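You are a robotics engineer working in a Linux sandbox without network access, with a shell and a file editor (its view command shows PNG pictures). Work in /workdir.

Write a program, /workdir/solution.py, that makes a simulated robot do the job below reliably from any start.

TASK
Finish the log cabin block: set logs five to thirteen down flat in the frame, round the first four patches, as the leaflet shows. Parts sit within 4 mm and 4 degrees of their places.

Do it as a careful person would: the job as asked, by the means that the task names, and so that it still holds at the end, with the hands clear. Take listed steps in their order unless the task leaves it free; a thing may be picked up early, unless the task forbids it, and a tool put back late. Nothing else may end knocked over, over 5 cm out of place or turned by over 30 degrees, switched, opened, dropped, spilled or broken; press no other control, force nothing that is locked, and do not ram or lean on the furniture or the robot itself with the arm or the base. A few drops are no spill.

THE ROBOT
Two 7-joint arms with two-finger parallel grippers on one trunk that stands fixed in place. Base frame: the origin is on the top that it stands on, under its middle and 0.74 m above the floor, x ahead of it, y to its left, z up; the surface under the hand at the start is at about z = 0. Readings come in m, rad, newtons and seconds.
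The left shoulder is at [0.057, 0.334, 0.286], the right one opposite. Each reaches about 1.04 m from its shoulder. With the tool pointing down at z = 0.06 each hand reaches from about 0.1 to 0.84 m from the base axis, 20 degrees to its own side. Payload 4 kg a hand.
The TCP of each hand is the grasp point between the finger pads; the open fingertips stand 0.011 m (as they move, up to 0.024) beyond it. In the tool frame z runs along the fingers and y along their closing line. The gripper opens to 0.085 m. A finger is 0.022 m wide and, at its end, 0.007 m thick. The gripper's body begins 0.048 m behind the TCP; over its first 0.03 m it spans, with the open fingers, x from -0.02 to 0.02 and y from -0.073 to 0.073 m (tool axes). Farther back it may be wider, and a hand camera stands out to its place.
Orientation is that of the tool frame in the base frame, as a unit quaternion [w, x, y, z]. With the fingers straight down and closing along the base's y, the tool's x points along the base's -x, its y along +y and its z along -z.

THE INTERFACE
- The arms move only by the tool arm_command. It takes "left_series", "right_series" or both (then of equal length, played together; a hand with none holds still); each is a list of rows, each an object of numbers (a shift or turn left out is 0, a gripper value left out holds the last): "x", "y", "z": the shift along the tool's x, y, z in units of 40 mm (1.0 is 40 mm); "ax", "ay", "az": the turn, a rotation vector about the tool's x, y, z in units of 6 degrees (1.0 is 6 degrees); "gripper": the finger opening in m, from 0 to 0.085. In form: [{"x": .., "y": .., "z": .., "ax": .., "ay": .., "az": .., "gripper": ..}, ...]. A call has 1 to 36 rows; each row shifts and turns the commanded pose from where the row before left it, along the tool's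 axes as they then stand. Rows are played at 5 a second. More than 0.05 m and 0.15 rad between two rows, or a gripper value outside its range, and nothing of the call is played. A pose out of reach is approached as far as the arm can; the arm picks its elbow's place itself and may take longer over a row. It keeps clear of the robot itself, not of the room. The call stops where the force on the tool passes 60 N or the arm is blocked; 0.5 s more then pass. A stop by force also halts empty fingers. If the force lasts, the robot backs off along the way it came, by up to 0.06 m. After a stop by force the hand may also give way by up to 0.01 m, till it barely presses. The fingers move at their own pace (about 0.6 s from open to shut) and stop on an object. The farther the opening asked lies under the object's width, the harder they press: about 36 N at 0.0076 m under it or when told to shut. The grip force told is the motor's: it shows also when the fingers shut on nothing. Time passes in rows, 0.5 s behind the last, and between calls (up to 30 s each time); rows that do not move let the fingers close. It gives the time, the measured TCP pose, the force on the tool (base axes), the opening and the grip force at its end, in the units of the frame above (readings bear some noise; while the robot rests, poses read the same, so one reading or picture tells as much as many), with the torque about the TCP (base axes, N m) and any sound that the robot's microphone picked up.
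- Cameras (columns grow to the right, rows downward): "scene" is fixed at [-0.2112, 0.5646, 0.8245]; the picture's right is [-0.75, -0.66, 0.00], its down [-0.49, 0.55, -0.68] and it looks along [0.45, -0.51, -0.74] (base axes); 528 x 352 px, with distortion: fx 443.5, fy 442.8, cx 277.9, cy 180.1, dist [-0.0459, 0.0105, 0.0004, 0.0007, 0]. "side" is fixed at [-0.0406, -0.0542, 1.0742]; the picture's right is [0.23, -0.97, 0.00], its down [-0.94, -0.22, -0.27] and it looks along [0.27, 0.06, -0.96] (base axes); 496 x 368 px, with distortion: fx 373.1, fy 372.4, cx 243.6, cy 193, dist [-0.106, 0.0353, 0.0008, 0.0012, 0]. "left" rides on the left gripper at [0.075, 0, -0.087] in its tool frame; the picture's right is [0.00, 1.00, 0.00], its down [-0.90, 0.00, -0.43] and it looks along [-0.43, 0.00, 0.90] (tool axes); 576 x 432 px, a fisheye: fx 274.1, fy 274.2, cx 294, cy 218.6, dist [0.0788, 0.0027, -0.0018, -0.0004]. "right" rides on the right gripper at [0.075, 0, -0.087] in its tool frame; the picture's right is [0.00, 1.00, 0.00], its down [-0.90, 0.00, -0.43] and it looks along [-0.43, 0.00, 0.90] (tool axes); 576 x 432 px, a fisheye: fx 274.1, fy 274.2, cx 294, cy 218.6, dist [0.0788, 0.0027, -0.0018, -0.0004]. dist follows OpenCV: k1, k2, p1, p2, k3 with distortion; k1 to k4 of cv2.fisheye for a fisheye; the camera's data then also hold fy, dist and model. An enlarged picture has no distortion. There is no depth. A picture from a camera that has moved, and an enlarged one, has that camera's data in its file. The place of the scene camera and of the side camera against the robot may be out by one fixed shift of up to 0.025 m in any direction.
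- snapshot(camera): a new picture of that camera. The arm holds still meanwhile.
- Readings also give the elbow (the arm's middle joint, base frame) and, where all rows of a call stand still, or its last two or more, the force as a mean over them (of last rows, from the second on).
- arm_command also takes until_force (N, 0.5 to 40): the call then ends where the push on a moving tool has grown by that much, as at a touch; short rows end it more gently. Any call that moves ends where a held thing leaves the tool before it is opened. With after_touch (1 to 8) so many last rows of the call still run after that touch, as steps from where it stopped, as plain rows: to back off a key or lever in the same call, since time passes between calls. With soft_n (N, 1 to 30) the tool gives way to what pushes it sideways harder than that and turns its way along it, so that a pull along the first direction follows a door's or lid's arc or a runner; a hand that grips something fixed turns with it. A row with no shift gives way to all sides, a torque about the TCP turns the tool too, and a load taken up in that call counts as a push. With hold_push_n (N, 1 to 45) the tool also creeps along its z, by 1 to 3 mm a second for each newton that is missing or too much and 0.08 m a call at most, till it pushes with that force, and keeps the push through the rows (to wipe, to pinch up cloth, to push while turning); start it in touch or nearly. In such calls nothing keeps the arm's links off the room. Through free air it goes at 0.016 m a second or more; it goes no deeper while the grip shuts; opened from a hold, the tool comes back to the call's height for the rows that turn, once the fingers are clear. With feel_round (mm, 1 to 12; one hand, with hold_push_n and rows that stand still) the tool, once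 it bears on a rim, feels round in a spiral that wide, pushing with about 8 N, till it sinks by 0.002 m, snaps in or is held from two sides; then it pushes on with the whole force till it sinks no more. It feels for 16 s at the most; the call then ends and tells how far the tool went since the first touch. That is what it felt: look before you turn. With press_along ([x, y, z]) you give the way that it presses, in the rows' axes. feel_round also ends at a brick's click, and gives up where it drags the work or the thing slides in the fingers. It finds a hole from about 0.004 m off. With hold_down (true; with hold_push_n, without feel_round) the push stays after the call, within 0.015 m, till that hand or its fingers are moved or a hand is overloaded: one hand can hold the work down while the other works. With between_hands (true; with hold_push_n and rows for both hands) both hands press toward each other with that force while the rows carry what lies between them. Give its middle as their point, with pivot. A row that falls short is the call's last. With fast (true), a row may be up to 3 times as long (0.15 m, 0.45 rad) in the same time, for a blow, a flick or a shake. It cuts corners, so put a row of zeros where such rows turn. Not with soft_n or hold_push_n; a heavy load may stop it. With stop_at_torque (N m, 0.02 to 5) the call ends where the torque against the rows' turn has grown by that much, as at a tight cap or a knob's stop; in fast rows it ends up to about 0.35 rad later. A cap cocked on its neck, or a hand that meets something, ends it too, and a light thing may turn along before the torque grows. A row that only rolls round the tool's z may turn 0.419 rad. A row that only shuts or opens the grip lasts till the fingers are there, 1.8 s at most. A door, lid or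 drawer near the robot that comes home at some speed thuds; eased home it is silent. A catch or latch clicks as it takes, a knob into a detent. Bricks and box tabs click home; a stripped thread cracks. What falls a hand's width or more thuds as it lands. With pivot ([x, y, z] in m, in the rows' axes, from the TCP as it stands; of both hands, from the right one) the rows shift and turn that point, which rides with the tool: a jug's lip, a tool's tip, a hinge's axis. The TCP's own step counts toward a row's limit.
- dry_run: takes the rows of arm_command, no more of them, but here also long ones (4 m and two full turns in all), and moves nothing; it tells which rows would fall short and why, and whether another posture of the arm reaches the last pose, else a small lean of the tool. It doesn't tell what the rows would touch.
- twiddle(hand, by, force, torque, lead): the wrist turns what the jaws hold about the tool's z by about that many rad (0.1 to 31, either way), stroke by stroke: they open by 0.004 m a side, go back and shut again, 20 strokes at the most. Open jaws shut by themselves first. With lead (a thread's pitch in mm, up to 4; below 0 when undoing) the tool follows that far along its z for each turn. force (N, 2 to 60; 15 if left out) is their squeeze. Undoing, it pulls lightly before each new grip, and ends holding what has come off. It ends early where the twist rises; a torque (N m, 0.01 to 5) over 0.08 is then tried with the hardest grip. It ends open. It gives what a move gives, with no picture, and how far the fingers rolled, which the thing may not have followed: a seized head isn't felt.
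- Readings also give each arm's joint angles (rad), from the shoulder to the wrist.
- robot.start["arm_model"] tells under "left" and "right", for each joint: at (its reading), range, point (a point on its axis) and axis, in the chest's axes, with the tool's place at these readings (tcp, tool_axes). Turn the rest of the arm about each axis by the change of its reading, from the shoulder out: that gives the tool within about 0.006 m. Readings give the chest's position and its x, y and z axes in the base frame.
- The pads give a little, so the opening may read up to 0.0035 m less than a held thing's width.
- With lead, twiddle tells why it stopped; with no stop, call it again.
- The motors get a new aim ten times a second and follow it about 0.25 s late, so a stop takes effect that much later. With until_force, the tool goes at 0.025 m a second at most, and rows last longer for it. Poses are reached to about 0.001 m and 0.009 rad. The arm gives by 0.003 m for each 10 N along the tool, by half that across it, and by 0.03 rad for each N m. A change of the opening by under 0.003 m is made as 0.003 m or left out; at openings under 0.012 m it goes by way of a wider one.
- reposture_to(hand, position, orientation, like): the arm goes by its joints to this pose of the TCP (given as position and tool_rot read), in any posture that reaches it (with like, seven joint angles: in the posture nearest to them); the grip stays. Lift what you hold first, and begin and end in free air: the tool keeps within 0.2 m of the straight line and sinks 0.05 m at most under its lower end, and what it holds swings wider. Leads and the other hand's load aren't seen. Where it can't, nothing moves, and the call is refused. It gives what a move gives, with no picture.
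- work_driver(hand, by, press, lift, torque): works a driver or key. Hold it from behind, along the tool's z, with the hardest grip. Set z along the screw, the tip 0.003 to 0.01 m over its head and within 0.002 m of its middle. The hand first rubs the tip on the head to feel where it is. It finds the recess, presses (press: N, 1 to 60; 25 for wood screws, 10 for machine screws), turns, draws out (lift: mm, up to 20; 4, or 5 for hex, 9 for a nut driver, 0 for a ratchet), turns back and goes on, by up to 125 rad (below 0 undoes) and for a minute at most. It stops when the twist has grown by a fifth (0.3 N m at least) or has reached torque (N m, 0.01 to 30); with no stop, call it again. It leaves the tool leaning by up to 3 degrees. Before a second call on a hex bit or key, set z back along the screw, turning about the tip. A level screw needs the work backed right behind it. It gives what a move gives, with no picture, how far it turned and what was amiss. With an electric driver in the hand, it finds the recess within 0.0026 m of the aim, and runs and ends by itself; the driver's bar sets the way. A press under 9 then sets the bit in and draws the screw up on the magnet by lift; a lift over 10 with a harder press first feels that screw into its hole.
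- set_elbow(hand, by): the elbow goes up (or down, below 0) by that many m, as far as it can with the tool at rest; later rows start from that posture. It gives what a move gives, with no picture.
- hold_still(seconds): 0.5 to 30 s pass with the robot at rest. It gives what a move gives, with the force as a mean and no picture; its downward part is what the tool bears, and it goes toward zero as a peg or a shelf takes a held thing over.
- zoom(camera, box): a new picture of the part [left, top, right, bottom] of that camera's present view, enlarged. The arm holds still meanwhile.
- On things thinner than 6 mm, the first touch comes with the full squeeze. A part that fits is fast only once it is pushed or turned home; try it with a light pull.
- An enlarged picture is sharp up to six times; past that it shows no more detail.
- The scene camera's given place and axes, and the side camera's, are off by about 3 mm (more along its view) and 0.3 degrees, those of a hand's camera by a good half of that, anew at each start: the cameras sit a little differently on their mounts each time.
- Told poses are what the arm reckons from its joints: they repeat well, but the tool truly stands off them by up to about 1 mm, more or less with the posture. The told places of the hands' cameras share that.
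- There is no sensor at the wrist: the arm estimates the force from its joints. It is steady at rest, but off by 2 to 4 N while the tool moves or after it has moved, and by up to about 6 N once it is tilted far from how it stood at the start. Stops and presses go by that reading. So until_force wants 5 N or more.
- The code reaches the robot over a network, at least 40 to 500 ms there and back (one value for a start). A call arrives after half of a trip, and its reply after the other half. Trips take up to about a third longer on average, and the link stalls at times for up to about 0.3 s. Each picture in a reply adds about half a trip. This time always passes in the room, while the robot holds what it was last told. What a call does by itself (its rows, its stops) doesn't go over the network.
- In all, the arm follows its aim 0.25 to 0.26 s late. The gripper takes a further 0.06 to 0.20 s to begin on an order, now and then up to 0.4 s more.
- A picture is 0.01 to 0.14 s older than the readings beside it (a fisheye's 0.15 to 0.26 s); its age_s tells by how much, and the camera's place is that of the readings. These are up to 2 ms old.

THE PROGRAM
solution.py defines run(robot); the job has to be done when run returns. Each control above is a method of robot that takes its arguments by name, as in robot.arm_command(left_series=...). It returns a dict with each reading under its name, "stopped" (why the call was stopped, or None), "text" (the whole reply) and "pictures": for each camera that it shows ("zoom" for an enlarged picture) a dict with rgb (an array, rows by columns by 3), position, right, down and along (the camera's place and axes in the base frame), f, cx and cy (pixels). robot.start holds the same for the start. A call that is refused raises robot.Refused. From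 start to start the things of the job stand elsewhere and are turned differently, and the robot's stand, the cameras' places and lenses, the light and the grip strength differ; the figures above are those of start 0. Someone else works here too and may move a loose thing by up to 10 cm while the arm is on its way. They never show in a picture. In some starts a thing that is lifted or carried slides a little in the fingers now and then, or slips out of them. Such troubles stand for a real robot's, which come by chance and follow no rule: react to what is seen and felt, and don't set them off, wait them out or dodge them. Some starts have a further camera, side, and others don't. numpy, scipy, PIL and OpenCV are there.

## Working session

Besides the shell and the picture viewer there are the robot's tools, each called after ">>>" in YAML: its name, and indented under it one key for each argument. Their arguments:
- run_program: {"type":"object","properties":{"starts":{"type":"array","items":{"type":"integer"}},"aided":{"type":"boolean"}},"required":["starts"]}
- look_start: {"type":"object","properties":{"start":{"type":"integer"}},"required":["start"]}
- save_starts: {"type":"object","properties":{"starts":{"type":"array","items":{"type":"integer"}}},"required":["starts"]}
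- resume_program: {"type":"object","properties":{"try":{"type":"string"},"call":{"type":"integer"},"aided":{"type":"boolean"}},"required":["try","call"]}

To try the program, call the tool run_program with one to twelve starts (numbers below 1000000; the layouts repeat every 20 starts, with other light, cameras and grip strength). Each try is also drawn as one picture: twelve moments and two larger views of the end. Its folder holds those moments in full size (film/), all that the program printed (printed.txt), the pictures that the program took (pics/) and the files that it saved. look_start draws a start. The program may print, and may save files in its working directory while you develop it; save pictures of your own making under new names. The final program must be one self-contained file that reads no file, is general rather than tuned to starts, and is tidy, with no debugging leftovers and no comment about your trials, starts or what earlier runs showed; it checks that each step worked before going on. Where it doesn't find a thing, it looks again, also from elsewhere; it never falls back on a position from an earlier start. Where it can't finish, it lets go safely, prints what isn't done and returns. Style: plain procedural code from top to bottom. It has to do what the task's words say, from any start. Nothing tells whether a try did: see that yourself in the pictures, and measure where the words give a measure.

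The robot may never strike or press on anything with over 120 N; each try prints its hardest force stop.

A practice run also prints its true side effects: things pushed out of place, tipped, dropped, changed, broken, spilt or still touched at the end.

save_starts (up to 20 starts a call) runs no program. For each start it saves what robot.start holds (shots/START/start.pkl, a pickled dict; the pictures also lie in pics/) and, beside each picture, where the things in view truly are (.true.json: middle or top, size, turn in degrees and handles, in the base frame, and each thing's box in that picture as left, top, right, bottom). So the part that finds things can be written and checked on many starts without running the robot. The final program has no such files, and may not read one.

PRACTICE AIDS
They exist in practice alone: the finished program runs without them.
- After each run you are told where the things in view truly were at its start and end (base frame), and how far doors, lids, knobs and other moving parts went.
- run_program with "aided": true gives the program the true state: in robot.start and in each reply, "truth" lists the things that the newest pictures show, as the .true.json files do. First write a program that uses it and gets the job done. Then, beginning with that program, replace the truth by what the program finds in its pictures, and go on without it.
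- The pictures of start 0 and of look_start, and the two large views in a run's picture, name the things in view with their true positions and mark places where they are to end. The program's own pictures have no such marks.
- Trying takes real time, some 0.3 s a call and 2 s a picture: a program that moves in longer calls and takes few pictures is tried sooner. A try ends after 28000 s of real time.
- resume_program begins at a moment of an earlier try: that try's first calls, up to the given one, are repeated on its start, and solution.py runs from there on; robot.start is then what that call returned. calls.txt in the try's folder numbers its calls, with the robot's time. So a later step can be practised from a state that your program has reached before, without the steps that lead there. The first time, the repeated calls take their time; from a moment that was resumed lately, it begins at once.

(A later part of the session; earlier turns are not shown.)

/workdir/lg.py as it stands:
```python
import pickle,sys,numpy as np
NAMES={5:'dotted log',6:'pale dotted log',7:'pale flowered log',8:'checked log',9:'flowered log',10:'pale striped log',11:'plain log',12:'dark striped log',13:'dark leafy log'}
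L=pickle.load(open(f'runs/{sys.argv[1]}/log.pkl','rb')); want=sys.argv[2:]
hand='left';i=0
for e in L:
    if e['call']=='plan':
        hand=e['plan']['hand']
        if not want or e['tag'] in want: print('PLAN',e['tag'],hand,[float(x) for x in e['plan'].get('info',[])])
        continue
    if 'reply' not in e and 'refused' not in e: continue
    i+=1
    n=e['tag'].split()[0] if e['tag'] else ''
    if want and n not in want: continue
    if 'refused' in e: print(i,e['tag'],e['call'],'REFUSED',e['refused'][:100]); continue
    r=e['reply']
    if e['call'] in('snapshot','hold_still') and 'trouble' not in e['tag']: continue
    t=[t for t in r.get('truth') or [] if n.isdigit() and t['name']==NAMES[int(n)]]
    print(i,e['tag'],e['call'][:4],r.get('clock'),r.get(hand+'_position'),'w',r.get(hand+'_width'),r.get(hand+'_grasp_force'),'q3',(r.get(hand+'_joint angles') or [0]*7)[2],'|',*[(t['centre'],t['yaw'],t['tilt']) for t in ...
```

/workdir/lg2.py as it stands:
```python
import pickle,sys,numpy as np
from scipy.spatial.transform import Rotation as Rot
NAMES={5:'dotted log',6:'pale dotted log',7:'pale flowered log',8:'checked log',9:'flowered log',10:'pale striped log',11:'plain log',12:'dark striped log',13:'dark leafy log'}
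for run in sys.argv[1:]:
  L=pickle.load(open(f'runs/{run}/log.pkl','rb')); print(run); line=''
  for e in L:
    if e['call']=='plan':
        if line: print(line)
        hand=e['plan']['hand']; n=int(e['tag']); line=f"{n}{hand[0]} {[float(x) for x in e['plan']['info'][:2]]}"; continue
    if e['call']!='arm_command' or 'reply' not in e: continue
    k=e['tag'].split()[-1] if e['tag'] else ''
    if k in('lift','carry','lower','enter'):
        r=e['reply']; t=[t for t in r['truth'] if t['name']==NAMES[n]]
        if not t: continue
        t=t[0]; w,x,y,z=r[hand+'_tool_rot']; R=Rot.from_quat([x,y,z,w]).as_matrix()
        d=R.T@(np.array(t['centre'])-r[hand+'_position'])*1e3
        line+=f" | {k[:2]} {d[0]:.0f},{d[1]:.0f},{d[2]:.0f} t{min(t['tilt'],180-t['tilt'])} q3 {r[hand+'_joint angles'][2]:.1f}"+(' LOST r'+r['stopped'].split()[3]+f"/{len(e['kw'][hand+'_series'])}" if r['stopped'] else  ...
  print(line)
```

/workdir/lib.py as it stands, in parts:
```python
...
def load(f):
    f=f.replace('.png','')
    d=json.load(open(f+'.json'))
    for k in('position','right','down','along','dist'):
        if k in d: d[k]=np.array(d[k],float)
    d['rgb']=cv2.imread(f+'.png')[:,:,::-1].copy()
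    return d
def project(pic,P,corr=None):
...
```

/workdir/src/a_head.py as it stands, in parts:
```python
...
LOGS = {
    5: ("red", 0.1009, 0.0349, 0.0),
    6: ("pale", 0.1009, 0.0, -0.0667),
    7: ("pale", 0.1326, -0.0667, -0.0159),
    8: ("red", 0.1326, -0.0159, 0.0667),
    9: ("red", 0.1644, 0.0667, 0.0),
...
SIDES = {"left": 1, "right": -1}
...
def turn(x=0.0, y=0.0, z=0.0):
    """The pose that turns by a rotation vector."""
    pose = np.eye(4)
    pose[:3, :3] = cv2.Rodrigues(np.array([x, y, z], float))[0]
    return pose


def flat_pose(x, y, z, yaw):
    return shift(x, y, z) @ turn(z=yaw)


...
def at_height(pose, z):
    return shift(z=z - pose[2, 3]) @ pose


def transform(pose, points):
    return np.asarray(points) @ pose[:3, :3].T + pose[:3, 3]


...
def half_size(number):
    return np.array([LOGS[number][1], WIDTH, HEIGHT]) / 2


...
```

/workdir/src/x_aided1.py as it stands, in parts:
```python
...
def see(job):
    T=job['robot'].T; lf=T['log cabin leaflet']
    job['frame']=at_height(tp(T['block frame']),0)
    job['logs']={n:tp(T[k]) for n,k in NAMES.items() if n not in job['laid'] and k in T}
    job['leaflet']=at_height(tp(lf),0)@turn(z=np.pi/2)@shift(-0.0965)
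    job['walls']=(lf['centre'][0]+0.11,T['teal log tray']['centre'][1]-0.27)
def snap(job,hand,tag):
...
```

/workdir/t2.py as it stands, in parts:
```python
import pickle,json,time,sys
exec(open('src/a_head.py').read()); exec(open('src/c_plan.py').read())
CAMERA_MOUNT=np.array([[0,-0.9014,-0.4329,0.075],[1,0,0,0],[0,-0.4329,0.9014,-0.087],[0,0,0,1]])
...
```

```bash
cd /workdir; python3 lg2.py $(ls runs | grep ^010) | cut -c1-170
```

```text
010_start40
5l [0.0, 0.0] | li 0,-0,17 t0 q3 0.0 | ca 0,-0,18 t0 q3 -0.2 | ca -0,0,19 t0 q3 -0.4 | lo -1,0,19 t0 q3 -0.2 | en 0,0,19 t0 q3 -0.2
6l [0.0, 10.0]
6l [0.0, 5.0] | li 0,-1,18 t0 q3 -0.0 | ca -0,-0,19 t0 q3 -0.1 | ca -0,-0,19 t0 q3 -0.2 | lo -0,-0,19 t0 q3 -0.2 | en -0,-1,18 t0 q3 -0.2
7r [0.0, 5.0] | li 0,1,19 t0 q3 -0.0 | ca 1,1,19 t1 q3 0.2 | ca 1,0,20 t1 q3 0.4 | lo 1,0,19 t1 q3 0.3 | en 1,-0,19 t1 q3 0.2
8l [0.0, 0.0] | li 0,-0,19 t0 q3 -0.0 | ca -27,-2,62 t6 q3 -0.0 LOST r5/12
9l [0.0, 0.0] | li 1,-6,64 t0 q3 -0.0 LOST r4/4
9l [0.0, 0.0] | li -1,-0,19 t0 q3 -0.0 | ca -0,0,18 t0 q3 0.1 | ca -0,-0,18 t0 q3 0.3 | lo -0,-0,18 t0 q3 0.3 | en -0,-0,18 t0 q3 0.3
10l [0.0, 0.0] | li 0,-0,18 t0 q3 -0.0 | ca 1,-0,18 t0 q3 -0.0 | ca 0,-1,20 t0 q3 0.0 | lo 0,0,21 t0 q3 0.0 | en 0,-1,21 t0 q3 0.0
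11r [0.0, 0.0] | li -1,0,18 t0 q3 -0.0 | ca -1,0,18 t0 q3 -0.2 | ca -1,-0,18 t0 q3 -0.3 | lo -1,-0,17 t0 q3 -0.3 | en -1,0,17 t0 q3 -0.3
12l [0.0, 15.0] | li 0,0,21 t0 q3 -0.0 | ca 0,-1,21 t0 q3 -0.1 | ca 1,-1,21 t0 q3 -0.0 | lo 1,-1,21 t0 q3 -0.0 | en 1,-0,21 t0 q3 -0.1
13r [0.02, 0.0] | li -19,-0,18 t0 q3 0.0 | ca -19,0,18 t0 q3 -0.2 | ca -19,-0,18 t0 q3 -0.3 | lo -19,0,18 t0 q3 -0.3 | en -18,0,18 t0 q3 -0.3
010_start41
5l [0.0, 0.0] | li 0,0,18 t0 q3 0.0 | ca 0,-0,18 t0 q3 -0.2 | ca -0,-0,18 t0 q3 -0.4 | lo 0,-0,18 t0 q3 -0.2 | en -0,1,17 t0 q3 -0.2
6r [0.0, 0.0] | li -0,-1,18 t0 q3 -0.0 | ca -0,-0,18 t0 q3 0.0 | ca 0,-0,18 t0 q3 0.0 | lo -0,-1,18 t0 q3 0.0 | en -0,-0,18 t0 q3 0.0
7r [0.01, -5.0] | li -10,0,19 t0 q3 -0.0 | ca -9,0,19 t0 q3 0.1 | ca -9,-0,23 t3 q3 0.2 | lo -9,0,23 t3 q3 0.2 | en -9,0,23 t3 q3 0.2
8l [0.0, 0.0] | li -1,-0,18 t0 q3 -0.0 | ca -0,1,18 t0 q3 -0.0 | ca -24,-11,54 t0 q3 0.0 LOST r12/12
8r [0.0, 0.0]
8r [0.0, 0.0]
8l [0.0, 0.0]
9l [0.0, 15.0] | li 0,-0,21 t0 q3 -0.0 | ca 0,-1,20 t0 q3 0.3 | ca 0,-0,20 t0 q3 0.6 | lo 0,-0,21 t0 q3 0.3 | en 1,-0,20 t0 q3 0.3
10l [0.0, 0.0] | li 0,-0,18 t0 q3 0.0 | ca 0,-0,18 t0 q3 0.1 | ca 0,1,18 t0 q3 0.1 | lo 1,0,18 t1 q3 0.1 | en 1,-0,18 t1 q3 0.1
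11r [0.0, 0.0] | li -0,-1,19 t0 q3 -0.0 | ca 0,-1,18 t0 q3 -0.2 | ca -0,-0,18 t0 q3 -0.4 | lo 1,-0,18 t0 q3 -0.2 | en -0,-0,18 t1 q3 -0.2
12r [0.0, 10.0] | li 1,-1,20 t0 q3 -0.0 | ca 1,0,20 t0 q3 -0.1 | ca 2,-1,21 t0 q3 -0.2 | lo 2,0,20 t0 q3 -0.2 | en 1,-0,20 t0 q3 -0.2
13r [0.02, 0.0] | li -21,0,18 t0 q3 0.1 | ca -21,-0,18 t0 q3 -0.1 | ca -21,0,17 t0 q3 -0.3 | lo -21,1,18 t0 q3 -0.3 | en -21,-0,18 t0 q3 -0.2
010_start43
5l [0.0, 0.0] | li -1,-0,18 t0 q3 0.0 | ca -0,-0,18 t0 q3 -0.2 | ca -1,0,18 t0 q3 -0.4 | lo -1,-0,18 t0 q3 -0.1 | en -1,-1,17 t0 q3 -0.1
6l [0.0, 0.0] | li 1,-0,17 t0 q3 0.0 | ca 0,-0,17 t0 q3 0.0 | ca 1,-0,18 t0 q3 0.0 | lo 1,0,18 t0 q3 0.0 | en 0,1,18 t0 q3 0.0
7r [0.0, 0.0] | li -1,-0,17 t0 q3 0.0 | ca -1,0,17 t0 q3 -0.2 | ca -1,0,17 t0 q3 -0.3 | lo -1,-1,18 t0 q3 -0.3 | en -1,0,18 t0 q3 -0.3
8l [0.0, 0.0] | li -0,-1,18 t0 q3 -0.0 | ca 0,-1,18 t0 q3 -0.0 | ca 0,-0,18 t0 q3 0.0 | lo -0,-1,19 t0 q3 0.0 | en 0,-0,18 t0 q3 0.0
9l [0.0, 0.0] | li 0,0,18 t0 q3 -0.0 | ca -0,0,18 t0 q3 0.2 | ca 1,-0,18 t0 q3 0.4 | lo 1,0,18 t0 q3 0.4 | en 1,-0,18 t0 q3 0.3
10l [0.0, 0.0] | li -0,-1,18 t0 q3 0.2 | ca -0,-0,17 t0 q3 0.2 | ca 0,-1,18 t0 q3 0.3 | lo 0,-0,18 t0 q3 0.3 | en 0,0,18 t0 q3 0.2
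11r [0.0, 0.0] | li -1,-0,18 t0 q3 0.0 | ca -1,0,18 t0 q3 -0.2 | ca -0,0,18 t0 q3 -0.4 | lo -0,0,18 t0 q3 -0.3 | en -1,0,18 t0 q3 -0.3
12r [0.0, 15.0] | li 1,0,21 t0 q3 -0.0 | ca 1,-0,21 t0 q3 -0.1 | ca 1,0,20 t0 q3 -0.2 | lo 1,1,20 t0 q3 -0.2 | en 1,-0,21 t0 q3 -0.2
13r [0.02, 0.0] | li -20,-0,18 t0 q3 0.0 | ca -20,-0,18 t0 q3 -0.2 | ca -19,-0,18 t0 q3 -0.4 | lo -20,0,18 t0 q3 -0.3 | en -20,-0,18 t0 q3 -0.3
010_start44
5l [0.0, 0.0] | li -0,-0,18 t0 q3 0.0 | ca -0,-0,18 t0 q3 -0.2 | ca -0,0,17 t0 q3 -0.4 | lo 1,-0,18 t0 q3 -0.3 | en 1,-0,18 t0 q3 -0.2
6r [0.0, 0.0] | li -0,-0,18 t0 q3 -0.0 | ca -0,-1,18 t0 q3 0.0 | ca 0,-0,18 t0 q3 0.0 | lo 0,-0,18 t1 q3 0.0 | en -0,-0,17 t1 q3 0.0
7r [0.0, 5.0] | li 1,-0,18 t0 q3 -0.0 | ca 0,-0,19 t0 q3 0.2 | ca 0,-0,18 t0 q3 0.5 | lo -0,-0,18 t0 q3 0.2 | en 0,0,19 t0 q3 0.2
8l [0.0, 0.0] | li 0,0,18 t0 q3 -0.0 | ca -0,0,19 t0 q3 0.0 | ca -0,0,18 t0 q3 0.0 | lo -0,-0,18 t0 q3 0.0 | en -0,0,18 t0 q3 0.0
9l [0.0, 5.0] | li 0,0,18 t0 q3 -0.1 | ca -0,-1,18 t0 q3 0.2 | ca -1,-0,19 t0 q3 0.5 | lo -0,0,18 t0 q3 0.3 | en -1,-0,19 t0 q3 0.3
10l [0.0, 0.0] | li -0,1,17 t0 q3 -0.0 | ca -0,0,18 t0 q3 0.0 | ca 0,-0,18 t0 q3 0.0 | lo 0,-1,18 t0 q3 0.0 | en -0,1,18 t0 q3 0.0
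11r [0.0, 0.0] | li -0,0,18 t0 q3 0.0 | ca -0,-1,18 t0 q3 -0.2 | ca -1,0,18 t0 q3 -0.4 | lo -1,-0,19 t0 q3 -0.2 | en -0,-0,18 t0 q3 -0.2
12r [0.0, 10.0] | li 1,0,21 t0 q3 -0.0 | ca 1,0,20 t0 q3 -0.1 | ca 1,0,21 t0 q3 -0.2 | lo 1,-0,21 t0 q3 -0.2 | en 1,-0,21 t0 q3 -0.2
13r [0.02, 0.0] | li -20,-0,19 t0 q3 0.2 | ca -20,-0,18 t0 q3 -0.1 | ca -20,0,18 t0 q3 -0.2 | lo -20,0,18 t0 q3 -0.2 | en -20,0,18 t0 q3 -0.2
010_start46
5l [-0.01, 5.0] | li 11,1,19 t0 q3 -0.0 | ca 9,-0,23 t3 q3 -0.2 | ca 10,-1,23 t3 q3 -0.4 | lo 10,-0,24 t3 q3 -0.2 | en 9,0,24 t3 q3 -0.2
6l [0.0, 5.0] | li -1,0,19 t0 q3 -0.0 | ca -1,0,18 t0 q3 -0.1 | ca -1,-1,19 t0 q3 -0.2 | lo -1,-0,19 t0 q3 -0.2 | en -1,-1,19 t0 q3 -0.2
7l [0.03, -30.0] | li -26,0,38 t0 q3 -0.0 | ca -26,-1,38 t0 q3 -0.3 | ca -26,0,38 t0 q3 -0.4 | lo -26,-1,38 t0 q3 0.0 | en -26,0,38 t0 q3 0.0
8l [0.0, 0.0] | li 0,-0,18 t0 q3 0.0 | ca -15,34,72 t0 q3 0.0 LOST r5/12
8l [0.0, 0.0] | li 0,0,18 t0 q3 0.0 | ca 0,1,18 t0 q3 -0.0 | ca -0,-0,18 t0 q3 -0.2 | lo 0,-0,18 t0 q3 -0.1 | en 0,0,18 t0 q3 -0.1
9l [0.0, 0.0] | li 0,1,18 t0 q3 -0.0 | ca -1,-0,18 t0 q3 0.1 | ca -1,0,17 t0 q3 0.3 | lo -0,0,18 t0 q3 0.3 | en -0,0,18 t0 q3 0.3
10l [0.0, 0.0] | li 0,0,18 t0 q3 0.2 | ca 1,0,18 t0 q3 0.2 | ca 0,-0,18 t0 q3 0.2 | lo 0,0,18 t0 q3 0.2 | en 0,1,18 t0 q3 0.2
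11r [0.0, 0.0] | li -0,0,18 t0 q3 -0.1 | ca -0,-0,18 t0 q3 -0.3 | ca -0,-0,21 t0 q3 -0.5 | lo -0,0,21 t0 q3 -0.3 | en -0,0,20 t0 q3 -0.3
12r [0.0, 5.0] | li 0,-0,19 t0 q3 -0.0 | ca 0,-0,20 t0 q3 -0.1 | ca 1,0,19 t0 q3 -0.1 | lo 0,-0,20 t0 q3 -0.1 | en 0,0,19 t0 q3 -0.1
13r [0.02, 0.0] | li -13,-4,64 t0 q3 0.0 LOST r4/4
13r [0.02, 0.0] | li -20,-0,18 t0 q3 -0.0 | ca -20,-0,18 t0 q3 -0.2 | ca -20,1,17 t0 q3 -0.3 | lo -20,-0,18 t0 q3 -0.3 | en -20,1,18 t0 q3 -0.3
010_start47
5l [0.0, 5.0] | li -1,-1,19 t0 q3 0.0 | ca -0,-0,18 t0 q3 -0.2 | ca -1,-0,18 t0 q3 -0.5 | lo -0,-0,19 t0 q3 -0.3 | en -1,-1,19 t0 q3 -0.3
6l [0.0, 15.0] | li 1,-0,20 t0 q3 -0.0 | ca 1,-0,20 t0 q3 -0.2 | ca 2,0,21 t0 q3 -0.3 | lo 1,0,20 t0 q3 -0.3 | en 1,-1,20 t0 q3 -0.3
7r [0.0, -5.0] | li -0,-0,18 t0 q3 -0.0 | ca -0,-0,19 t0 q3 0.2 | ca -0,0,19 t0 q3 0.3 | lo -1,-0,19 t0 q3 0.3 | en -1,-1,18 t0 q3 0.3
8l [0.0, 0.0] | li 1,-1,18 t0 q3 0.0 | ca 1,-0,17 t0 q3 0.0 | ca 1,0,18 t0 q3 -0.0 | lo 1,-0,18 t0 q3 -0.0 | en 1,0,18 t0 q3 -0.0
9l [0.0, 0.0] | li 0,0,18 t0 q3 -0.0 | ca -0,-0,18 t0 q3 0.1 | ca 0,-0,18 t0 q3 0.3 | lo 1,-0,17 t0 q3 0.3 | en 0,-0,18 t0 q3 0.3
10l [0.0, 0.0] | li -0,-0,18 t0 q3 0.2 | ca -0,-1,18 t0 q3 0.2 | ca -0,-0,18 t0 q3 0.2 | lo 0,-0,18 t0 q3 0.2 | en 0,-0,19 t0 q3 0.2
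11r [0.0, 0.0] | li 0,-0,18 t0 q3 -0.0 | ca 1,-1,18 t0 q3 -0.2 | ca 1,0,18 t0 q3 -0.4 | lo 1,0,18 t0 q3 -0.2 | en 1,0,18 t0 q3 -0.2
12r [0.0, -5.0] | li 0,-1,19 t0 q3 -0.0 | ca 0,-0,19 t0 q3 -0.0 | ca 0,-0,19 t0 q3 -0.0 | lo 0,-0,19 t0 q3 -0.0 | en 0,-0,19 t0 q3 -0.0
13r [0.02, 0.0] | li -20,-0,18 t0 q3 0.0 | ca -21,0,18 t0 q3 -0.2 | ca -20,-0,18 t0 q3 -0.4 | lo -21,-0,18 t0 q3 -0.1 | en -20,-0,18 t0 q3 -0.1
```

```bash
cd /workdir; python3 lg.py 010_start40 6 | head -12 | cut -c1-170; python3 lg.py 010_start40 9 10 | grep -iE "park|REFUS" | cut -c1-220
cat > ds.py <<'EOF'
import pickle,glob,json,cv2,numpy as np,os
NAMES={5:'dotted log',6:'pale dotted log',7:'pale flowered log',8:'checked log',9:'flowered log',10:'pale striped log',11:'plain log',12:'dark striped log',13:'dark leafy log'}
def shots(run):
    """all snapshots of a run: dict(pic,hand,tag,reading,truth,T)"""
    L=pickle.load(open(f'runs/{run}/log.pkl','rb'))
    files=sorted([f for f in glob.glob(f'runs/{run}/pics/*.png') if not os.path.basename(f).startswith('000_')],key=lambda f:int(os.path.basename(f).split('_')[0]))
    out=[];reading=None;T={};plan=None
    for e in L:
        if e['call']=='plan': plan=e['plan']
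        if 'reply' not in e: continue
        r=e['reply']
        for t in r.get('truth') or []: T[t['name']]=t
        if 'clock' in r and 'left_position' in r: reading=r
        if e['call']=='snapshot':
            f=files[len(out)]; d=json.load(open(f[:-4]+'.json')); d['rgb']=cv2.imread(f)[:,:,::-1].copy()
            assert e['kw']['camera'] in f
            out.append(dict(pic=d,hand=e['kw']['camera'],tag=e['tag'],reading=reading,T=dict(T),file=f,plan=plan,extra=e.get('extra')))
    return out
EOF
cat > t5.py <<'EOF'
from ds import *
from lib import project
exec(open('src/a_head.py').read())
import matplotlib; matplotlib.use('Agg'); import matplotlib.pyplot as plt
rng=np.random.default_rng(0)
S={}
def tp(t): return flat_pose(*t['centre'],np.radians(t['yaw']))
for run in ['010_start40','010_start41','010_start43','010_start44','010_start46','010_start47']:
    X=shots(run)
    for h in SIDES:
        s0=[s for s in X if s['hand']==h][0]
        def samp(s,P):
            p=dict(s['pic']); 
            for k in('position','right','down','along','dist'): p[k]=np.array(p[k])
            uv=project(p,P); ok=(uv[:,0]>60)&(uv[:,0]<516)&(uv[:,1]>3)&(uv[:,1]<235)
            im=cv2.GaussianBlur(p['rgb'].astype(np.float32),(0,0),1.0)
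            return im[uv[ok,1].round().astype(int),uv[ok,0].round().astype(int)]
        im=cv2.GaussianBlur(s0['pic']['rgb'].astype(np.float32),(0,0),1.5)[:240].reshape(-1,3)+4
        f=lambda c:np.c_[np.log(c[:,0]/c[:,1]),np.log(c[:,2]/c[:,1]),np.log(c[:,1])]
        F=f(im); H,ea,eb=np.histogram2d(F[:,0],F[:,1],60,[[-.4,.2],[-.45,.15]]); H=cv2.GaussianBlur(H,(0,0),1.5)
        # greenest mode
        A,B=np.meshgrid(ea[:-1]+.005,eb[:-1]+.005,indexing='ij'); i=np.unravel_index(H.argmax(),H.shape)
        P=np.c_[rng.uniform(0.1,0.6,4000),rng.uniform(-.5,.5,4000),np.zeros(4000)]
        G=f(samp(s0,P)+4); 
        g=G[(G[:,0]<-0.03)&(G[:,1]<-0.03)&(G[:,0]>-0.33)]; ref=np.median(g,0)
        w=G[G[:,2]>np.percentile(G[:,2],90)]
        print(run,h,'table',ref.round(2),'white',np.median(w,0).round(2),'mode',A[i].round(2),B[i].round(2))
        for s in X:
            if s['hand']!=h or not(s['tag'].endswith('hover') or s['tag'] in('cal','survey')): continue
            T=s['T']; add=lambda k,P:S.setdefault(k,[]).append(f(samp(s,P)+4)-ref)
            u=rng.uniform(-1,1,(60,2))
            for n,k in NAMES.items():
                if k in T and T[k]['centre'][2]<0.02 and T[k]['tilt']==0: add(LOGS[n][0]+(' pink' if n==8 else ''),transform(tp(T[k]),np.c_[u*(half_size(n)[:2]-.008),np.full(60,.008)])[:20])
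            Fr=at_height(tp(T['block frame']),0)
            if s['tag']=='cal':
              for q in range(4):
                add('rim',transform(Fr@turn(z=q*np.pi/2),np.c_[.1233+u[:,0]*.003,u[:,1]*.11,np.full(60,.026)]))
                add('floor',transform(Fr@turn(z=q*np.pi/2),np.c_[.098+u[:,0]*.007,.04+u[:,1]*.015,np.full(60,.018)]))
            for k in('blue log tray','teal log tray'):
              if k in T:
                Tr=at_height(tp(T[k]),0)
                add(k,transform(Tr,np.c_[u[:,0]*.003+.118,u[:,1]*.14,np.full(60,.008)])[:20])
                if s['tag'].endswith('hover'): add('orange',transform(Tr,np.c_[np.sign(u[:,0])*.127,u[:,1]*.14,np.full(60,.011)]))
fig,ax=plt.subplots(1,2,figsize=(16,8))
for k,v in S.items():
    v=np.vstack(v); print(k,len(v),np.percentile(v,[10,50,90],axis=0).T.round(2).tolist()); v=v[rng.permutation(len(v))[:1200]]
    ax[0].plot(v[:,0],v[:,1],'.',ms=2,label=k); ax[1].plot(v[:,0],v[:,2],'.',ms=2)
ax[0].legend(markerscale=6); ax[0].grid(); ax[1].grid(); plt.tight_layout(); plt.savefig('v/a.png',dpi=90)
EOF
python3 t5.py
```

```text
PLAN 6 left [0.0, 10.0, 0.025, 0.0177, 0.59, 1.3]
63 6 approach arm_ 133.7 [0.3396, 0.3004, 0.4998] w 0.0429 0.2 q3 0.166 | ([0.292, -0.276, 0.016], -76.0, 0) 
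64 6 approach repo 139.8 [0.2911, -0.2724, 0.1604] w 0.0429 0.2 q3 -0.017 | ([0.292, -0.276, 0.016], -76.0, 0) 
65 6 approach arm_ 140.8 [0.2907, -0.2722, 0.1151] w 0.0429 0.0 q3 -0.021 | ([0.292, -0.276, 0.016], -76.0, 0) 
68 6 hover arm_ 143.5 [0.2913, -0.2722, 0.0558] w 0.0429 0.0 q3 -0.024 | ([0.282, -0.259, 0.016], -75.0, 0) 
71 6 trouble hold 146.0 [0.2912, -0.2719, 0.0559] w 0.0429 0.1 q3 -0.024 | ([0.266, -0.231, 0.016], -75.0, 0) 
72 6 trouble snap None None w None None q3 0 | ([0.266, -0.231, 0.016], -75.0, 0) 
73 6 trouble arm_ 147.1 [0.2912, -0.2719, 0.0559] w 0.0429 0.1 q3 -0.024 | ([0.266, -0.231, 0.016], -75.0, 0) 
74 6 park arm_ 148.3 [0.2911, -0.2712, 0.1598] w 0.0429 0.1 q3 -0.033 | ([0.266, -0.231, 0.016], -75.0, 0) 
75 6 park repo 154.4 [0.3402, 0.2999, 0.4999] w 0.0429 0.0 q3 0.105 | ([0.266, -0.231, 0.016], -75.0, 0) 
76 6 park arm_ 155.6 [0.3401, 0.2999, 0.4998] w 0.0851 0.0 q3 0.105 | ([0.266, -0.231, 0.016], -75.0, 0) 
PLAN 6 left [0.0, 5.0, 0.044, 0.0305, 0.57, 0.6]
195 9 park arm_ 349.6 [0.1946, -0.2809, 0.3] w 0.0429 0.0 q3 -0.031 | ([0.2, -0.28, 0.016], 105.0, 0) 
196 9 park reposture_to REFUSED it found no way there; nothing moved
197 9 park arm_ 351.0 [0.1949, -0.281, 0.2996] w 0.0848 0.2 q3 -0.03 | ([0.2, -0.28, 0.016], 105.0, 0) 
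226 9 park arm_ 383.6 [0.3163, -0.003, 0.3004] w 0.0429 0.1 q3 0.363 | ([0.316, -0.003, 0.026], -177.0, 0) 
227 9 park repo 387.2 [0.3401, 0.2999, 0.5001] w 0.0429 0.1 q3 0.147 | ([0.316, -0.003, 0.026], -177.0, 0) 
228 9 park arm_ 388.5 [0.34, 0.3001, 0.5001] w 0.0851 0.1 q3 0.147 | ([0.316, -0.003, 0.026], -177.0, 0) 
257 10 park arm_ 431.3 [0.2158, 0.06, 0.3002] w 0.0429 0.0 q3 -0.009 | ([0.216, 0.06, 0.026], -88.0, 0) 
258 10 park repo 438.3 [0.3399, 0.2998, 0.4998] w 0.0429 0.0 q3 0.079 | ([0.216, 0.06, 0.026], -88.0, 0) 
259 10 park arm_ 439.6 [0.3397, 0.2997, 0.4998] w 0.0851 0.0 q3 0.077 | ([0.216, 0.06, 0.026], -88.0, 0) Traceback (most recent call last):
  File "/workdir/t5.py", line 4, in <module>
    import matplotlib; matplotlib.use('Agg'); import matplotlib.pyplot as plt
    ^^^^^^^^^^^^^^^^^
ModuleNotFoundError: No module named 'matplotlib'
```

```bash
cd /workdir && ls && ls src runs && cat src/a_head.py
```

```text
ds.py
ex_base.py
geo.npy
geo.py
kin.py
lg.py
lg2.py
lg3.py
lib.py
mont.py
pics
runs
shots
solution.py
src
start0
t.py
t1.py
t2.py
t3.py
t4.py
t5.py
tab.py
tab.txt
v
runs:
002_start1
003_start0
004_start0
005_start0
006_start0
007_start12
008_start22
008_start23
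008_start26
008_start29
008_start32
008_start35
009_start40
009_start41
010_start40
010_start41
010_start43
010_start44
010_start46
010_start47

src:
a_head.py
c_plan.py
d_move.py
x_aided1.py
"""Finish the log cabin block: lay logs five to thirteen in the frame, in order.

Poses are 4 x 4 matrices in the base frame; lengths are in m and angles in rad.
A log's axes: x along it, z up, origin at its middle. The frame's axes: x toward
places 5, 9 and 13, y toward places 8 and 12, origin on the table under its middle.
"""
import itertools

import cv2
import numpy as np
from numpy.linalg import inv, norm
from scipy.optimize import least_squares
from scipy.spatial.transform import Rotation

# The block. Each log has its colour, its length and the middle of its place.
LOGS = {
    5: ("red", 0.1009, 0.0349, 0.0),
    6: ("pale", 0.1009, 0.0, -0.0667),
    7: ("pale", 0.1326, -0.0667, -0.0159),
    8: ("red", 0.1326, -0.0159, 0.0667),
    9: ("red", 0.1644, 0.0667, 0.0),
    10: ("pale", 0.1644, 0.0, -0.0984),
    11: ("pale", 0.1961, -0.0984, -0.0159),
    12: ("red", 0.1961, -0.0159, 0.0984),
    13: ("red", 0.2279, 0.0984, 0.0),
}
WIDTH, HEIGHT, ROUNDING = 0.031, 0.016, 0.0015
FLOOR_Z, RIM_Z, TOP_Z, TRAY_Z = 0.018, 0.026, 0.034, 0.008
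RIM_INNER, RIM_OUTER = 0.1153, 0.1313
LEAFLET_WIDTH, LEAFLET_DEPTH, LEAFLET_HEIGHT = 0.42, 0.193, 0.265

# The robot. The hand is modelled by spheres (x, y, z, radius) in the tool frame.
SIDES = {"left": 1, "right": -1}
SHOULDERS = {hand: np.array([0.06, 0.33 * side, 0.2858]) for hand, side in SIDES.items()}
UPPER_ARM, FOREARM, WRIST = 0.4207, 0.3144, 0.3095
JOINT_LOW = np.array([-2.9, -2.1, -2.9, 0.35, -2.8, -1.95, -np.pi])
JOINT_HIGH = np.array([2.9, 2.1, 2.9, 2.49, 2.8, 1.95, np.pi])
FINGERTIP, FINGER_WIDTH, FINGER_THICKNESS = 0.0234, 0.022, 0.007
HAND_SPHERES = np.array([
    [0, 0.022, 0.012, 0.012], [0, -0.022, 0.012, 0.012],
    [0, 0.035, -0.02, 0.018], [0, -0.035, -0.02, 0.018],
    [0, 0.05, -0.06, 0.022], [0, -0.05, -0.06, 0.022],
    [0.08, 0, -0.09, 0.035], [0.055, 0, -0.16, 0.04],
    [0, 0, -0.1, 0.045], [0, 0, -0.17, 0.046], [0, 0, -0.24, 0.048], [0, 0, -WRIST, 0.055]])
OPEN, SHUT_ON_LOG = 0.043, 0.02
GRIP_DEPTH, CARRY_Z = 0.0135, 0.062


class Trouble(Exception):
    """A step did not work; the message says what was seen or felt."""


# ---------------------------------------------------------------- geometry

def shift(x=0.0, y=0.0, z=0.0):
    pose = np.eye(4)
    pose[:3, 3] = x, y, z
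    return pose


def turn(x=0.0, y=0.0, z=0.0):
    """The pose that turns by a rotation vector."""
    pose = np.eye(4)
    pose[:3, :3] = cv2.Rodrigues(np.array([x, y, z], float))[0]
    return pose


def flat_pose(x, y, z, yaw):
    return shift(x, y, z) @ turn(z=yaw)


def hand_down(x, y, z, yaw):
    """A tool pose with the fingers straight down and the camera on the side of yaw."""
    return flat_pose(x, y, z, yaw) @ turn(x=np.pi)


def at_height(pose, z):
    return shift(z=z - pose[2, 3]) @ pose


def transform(pose, points):
    return np.asarray(points) @ pose[:3, :3].T + pose[:3, 3]


def yaw_of(pose):
    return np.arctan2(pose[1, 0], pose[0, 0])


def rotation_vector(pose):
    return Rotation.from_matrix(pose[:3, :3]).as_rotvec()


def wrap(angle, period=2 * np.pi):
    return (angle + period / 2) % period - period / 2


def half_size(number):
    return np.array([LOGS[number][1], WIDTH, HEIGHT]) / 2


def place_of(frame, number):
    """Where a log belongs; the y axis of its place points away from the centre."""
    _, _, u, v = LOGS[number]
    return frame @ flat_pose(u, v, FLOOR_Z + HEIGHT / 2, -np.pi / 2 * number)


def box_distance(points, pose, half):
    """The distance of points from a box, negative inside it."""
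    beyond = np.abs(transform(inv(pose), points)) - half
    return norm(np.maximum(beyond, 0), axis=-1) + np.minimum(beyond.max(axis=-1), 0)


def frame_boxes(frame):
    """The frame's floor, its first four patches and its four walls."""
    boxes = [(frame @ shift(z=FLOOR_Z / 2), np.array([RIM_OUTER, RIM_OUTER, FLOOR_Z / 2])),
             (frame @ shift(-0.0159, 0, TOP_Z / 2), np.array([0.0346, 0.0505, TOP_Z / 2]))]
    for quarter in range(4):
        wall = frame @ turn(z=quarter * np.pi / 2) @ shift((RIM_INNER + RIM_OUTER) / 2, 0, RIM_Z / 2)
        boxes.append((wall, np.array([(RIM_OUTER - RIM_INNER) / 2, RIM_OUTER, RIM_Z / 2])))
    return boxes


def other_boxes(job, number):
    """The frame and all known logs but one."""
    logs = [(pose, half_size(other)) for other, pose in job["logs"].items() if other != number]
    laid = [(place_of(job["frame"], other), half_size(other)) for other in job["laid"] if other != number]
    return frame_boxes(job["frame"]) + logs + laid
```

```bash
cd /workdir && cat src/c_plan.py
```

```text
# ---------------------------------------------------------------- reach and clearance

def wrist_of(tool):
    return transform(tool, [0, 0, -WRIST])


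def wrist_twist(hand, tool):
    """How far the camera's side is turned from pointing away from the shoulder."""
    x, y, _ = wrist_of(tool) - SHOULDERS[hand]
    return wrap(yaw_of(tool) - np.arctan2(y, x))


def joints_for(hand, tool, near=np.zeros(7)):
    """The elbow-up joint angles for a tool pose that lie nearest to near, or None."""
    side = SIDES[hand]
    wrist = wrist_of(tool) - SHOULDERS[hand]
    span = norm(wrist)
    bend = (span ** 2 - UPPER_ARM ** 2 - FOREARM ** 2) / (2 * UPPER_ARM * FOREARM)
    if abs(bend) >= 1:
        return None
    elbow = np.arccos(bend)
    bearing = np.arctan2(wrist[1], wrist[0])
    lean = np.arccos(wrist[2] / span) - np.arctan2(FOREARM * np.sin(elbow), UPPER_ARM + FOREARM * bend)
    rest = turn(y=-lean - elbow) @ turn(z=-bearing) @ tool @ turn(z=np.pi)
    roll, tilt = np.arctan2(rest[1, 2], rest[0, 2]), np.arccos(np.clip(rest[2, 2], -1, 1))
    spin = yaw_of(turn(y=-tilt) @ turn(z=-roll) @ rest)
    options = [near + wrap(np.array([-side * bearing, lean, 0, elbow, side * a, b, side * c]) - near)
               for a, b, c in ((roll, tilt, spin), (roll + np.pi, -tilt, spin + np.pi))]
    joints = min(options, key=lambda option: abs(option[4] - near[4]))
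    return joints if np.all((joints > JOINT_LOW) & (joints < JOINT_HIGH)) else None


def link_spheres(hand, tool, elbow):
    """Spheres that stand for the hand and the forearm."""
    forearm = np.linspace(wrist_of(tool), elbow, 5)[1:]
    return (np.vstack([transform(tool, HAND_SPHERES[:, :3]), forearm]),
            np.r_[HAND_SPHERES[:, 3], np.full(len(forearm), 0.05)])


def room_distance(job, points):
    """The distance of points from the leaflet, the walls, the trunk and the arms' feet."""
    x, y, z = points.T
    depth, across, _ = transform(inv(job["leaflet"]), points).T
    over_face = (z * LEAFLET_DEPTH - depth * LEAFLET_HEIGHT) / np.hypot(LEAFLET_DEPTH, LEAFLET_HEIGHT)
    over = np.maximum(over_face, z - LEAFLET_HEIGHT)
    beside = np.abs(across) - LEAFLET_WIDTH / 2
    leaflet = np.hypot(np.maximum(over, 0), np.maximum(beside, 0)) + np.minimum(np.maximum(over, beside), 0)
    back, right = job["walls"]
    pole = np.hypot(x + 0.24 * (z - 0.11), y) - 0.02
    bracket = box_distance(points, shift(-0.015, 0, 0.104), [0.094, 0.023, 0.012])
    posts = [np.hypot(np.hypot(x - top[0], y - top[1]), np.maximum(z - top[2], 0)) - 0.05
             for top in ([0, 0, 0.06], *SHOULDERS.values())]
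    return np.min([leaflet, back - x, y - right, pole, bracket, *posts], axis=0)


def clearance(job, hand, tool, joints):
    """How far the hand and forearm stay from the room and from the other arm."""
    bearing, lean = -SIDES[hand] * joints[0], joints[1]
    elbow = SHOULDERS[hand] + transform(turn(z=bearing) @ turn(y=lean), [0, 0, UPPER_ARM])
    points, radii = link_spheres(hand, tool, elbow)
    other = other_hand(hand)
    other_elbow = np.array(job["reading"][other + "_elbow"])
    other_points, other_radii = link_spheres(other, job["aim"][other], other_elbow)
    other_points = np.vstack([other_points, np.linspace(SHOULDERS[other], other_elbow, 7)])
    other_radii = np.r_[other_radii, np.full(7, 0.055)]
    to_other = (norm(points[:, None] - other_points, axis=-1) - other_radii).min(axis=1) - 0.015
    return np.min(np.minimum(room_distance(job, points), to_other) - radii)


def path_clearance(job, hand, path):
    """The least clearance along a path of tool poses; -1 where the arm cannot follow it.

    A wrist that is nearly wound up counts as little clearance too.
    """
    least, joints = 1.0, np.zeros(7)
    for tool in path:
        joints = joints_for(hand, tool, joints)
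        if joints is None:
            return -1.0
        least = min(least, clearance(job, hand, tool, joints), 0.05 * (3.25 - abs(joints[6])))
    return least


def sweep(hand, start, end, bulge=0.0, lead=0.0, rise=0.0):
    """A path on which the wrist swings round the shoulder.

    It bulges outward and rises by so much; with lead it swings early, or late if below 0.
    """
    ends = []
    for tool in (start, end):
        x, y, z = wrist_of(tool) - SHOULDERS[hand]
        bearing = np.arctan2(y, x)
        ends.append(np.array([np.hypot(x, y), bearing, z, bearing + wrist_twist(hand, tool)]))
    change = ends[1] - ends[0]
    detour = np.array([bulge, lead * change[1], rise, lead * change[3]])
    tilt = rotation_vector(inv(start) @ turn(z=-change[3]) @ end)
    path = []
    for part in np.linspace(0, 1, 13):
        radius, bearing, z, yaw = ends[0] + part * change + 4 * part * (1 - part) * detour
        tool = turn(z=yaw - ends[0][3]) @ start @ turn(*(part * tilt))
        tool[:3, 3] = SHOULDERS[hand] + [radius * np.cos(bearing), radius * np.sin(bearing), z] + WRIST * tool[:3, 2]
        path.append(tool)
    return path


def carry_path(job, hand, number, grip, start, end):
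    """The clearest low way for a held log from one tool pose to another, and its clearance."""
    outline = np.array(list(itertools.product(np.linspace(-1, 1, 5), (-1, 1), (-1, 1)))) * half_size(number)

    def room_on(path):
        swept = np.vstack([transform(tool @ inv(grip), outline) for tool in path])
        return min(path_clearance(job, hand, path), room_distance(job, swept).min())

    enough = min(0.03, room_on([start]), room_on([end])) - 0.003
    best = None, -1.0
    for rise, lead, bulge in itertools.product((0, 0.06), (0, -0.25, 0.25), (0, -0.06, 0.06, -0.12)):
        if best[1] >= enough:
            break
        path = sweep(hand, start, end, bulge, lead, rise)
        room = room_on(path) - 0.2 * rise
        if room > best[1]:
            best = path, room
    return best


# ---------------------------------------------------------------- choosing a grip

def grip_pose(facing, offset, pitch):
    """The tool's pose in a log's axes for a grip on the top few millimetres of its sides.

    So shallow a grip lets the log go down between its neighbours while the fingers stay
    above them. Pitch about the closing line brings logs near an arm's foot into reach.
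    """
    depth = GRIP_DEPTH
    tips = HEIGHT / 2 - depth + FINGER_WIDTH / 2 * abs(np.sin(pitch))
    return turn(z=facing) @ hand_down(offset, 0, tips, 0) @ turn(y=pitch) @ shift(z=-FINGERTIP)


def finger_room(job, number, tool, opening):
    """How far the open fingertips stay from the frame and the other logs."""
    tips = [[x * FINGER_WIDTH / 2, side * (opening / 2 + y * FINGER_THICKNESS), FINGERTIP - 0.001]
            for x in (-1, 0, 1) for y in (0, 1) for side in (-1, 1)]
    points = transform(tool, tips)
    return min(box_distance(points, *box).min() for box in other_boxes(job, number))


def grip_choices(number):
    """All grips with the log's near end in the camera's view, the soundest first."""
    half = LOGS[number][1] / 2
    choices = []
    for offset, degrees in itertools.product(np.arange(-0.06, 0.061, 0.01), range(-30, 41, 5)):
        pitch = np.radians(degrees)
        near_end = transform(inv(grip_pose(0, offset, pitch) @ CAMERA_MOUNT), [half, 0, HEIGHT / 2])
        if abs(offset) < 0.55 * half and -near_end[1] < 0.86 * near_end[2]:
            cost = (offset / 0.025) ** 2 + abs(offset) / 0.03 + (degrees / 18) ** 2 + abs(degrees) / 15
            choices.append((cost + max(-degrees, 0) / 15, offset, pitch))
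    return sorted(choices)


def plan_transfer(job, number, log, goal, barred):
    """The best hand and grip to take a log from where it lies to a goal, or None."""
    best, best_cost = None, np.inf
    for grip_cost, offset, pitch in grip_choices(number):
        if grip_cost >= best_cost:
            break
        for hand, facing in itertools.product(SIDES, (0, np.pi)):
            grip = grip_pose(facing, offset, pitch)
            take = log @ grip
            if any(hand == used and norm(take - tool) < 0.1 for used, tool in barred):
                continue
            lifted = shift(z=CARRY_Z - log[2, 3]) @ take
            take_room = path_clearance(job, hand, [take, lifted, shift(z=0.09) @ take])
            if take_room < 0.004:
                continue
            fingers = finger_room(job, number, take, OPEN)
            for end_for_end in (0, np.pi):
                target = goal @ turn(z=end_for_end)
                over = at_height(target, CARRY_Z) @ grip
                room = min(take_room, path_clearance(job, hand, [target @ grip, shift(z=0.04) @ over]))
                reach = max(norm(wrist_of(tool) - SHOULDERS[hand]) for tool in (take, over))
                twist = abs(wrist_twist(hand, over) - wrist_twist(hand, take))
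                cost = grip_cost + 5 * max(reach - 0.55, 0) + 1500 * max(0.003 - fingers, 0) + 0.2 * twist ** 2
                if room < 0.004 or fingers < -0.002 or cost >= best_cost:
                    continue
                room = min(room, carry_path(job, hand, number, grip, at_height(log, CARRY_Z) @ grip, over)[1])
                cost += 150 * max(0.025 - room, 0)
                if room >= 0.004 and cost < best_cost:
                    best_cost = cost
                    best = {"hand": hand, "grip": grip, "end_for_end": end_for_end,
                            "info": (round(offset, 3), round(np.degrees(pitch)), round(room, 3), round(fingers, 4), round(reach, 2), round(cost, 1))}
    return best
```

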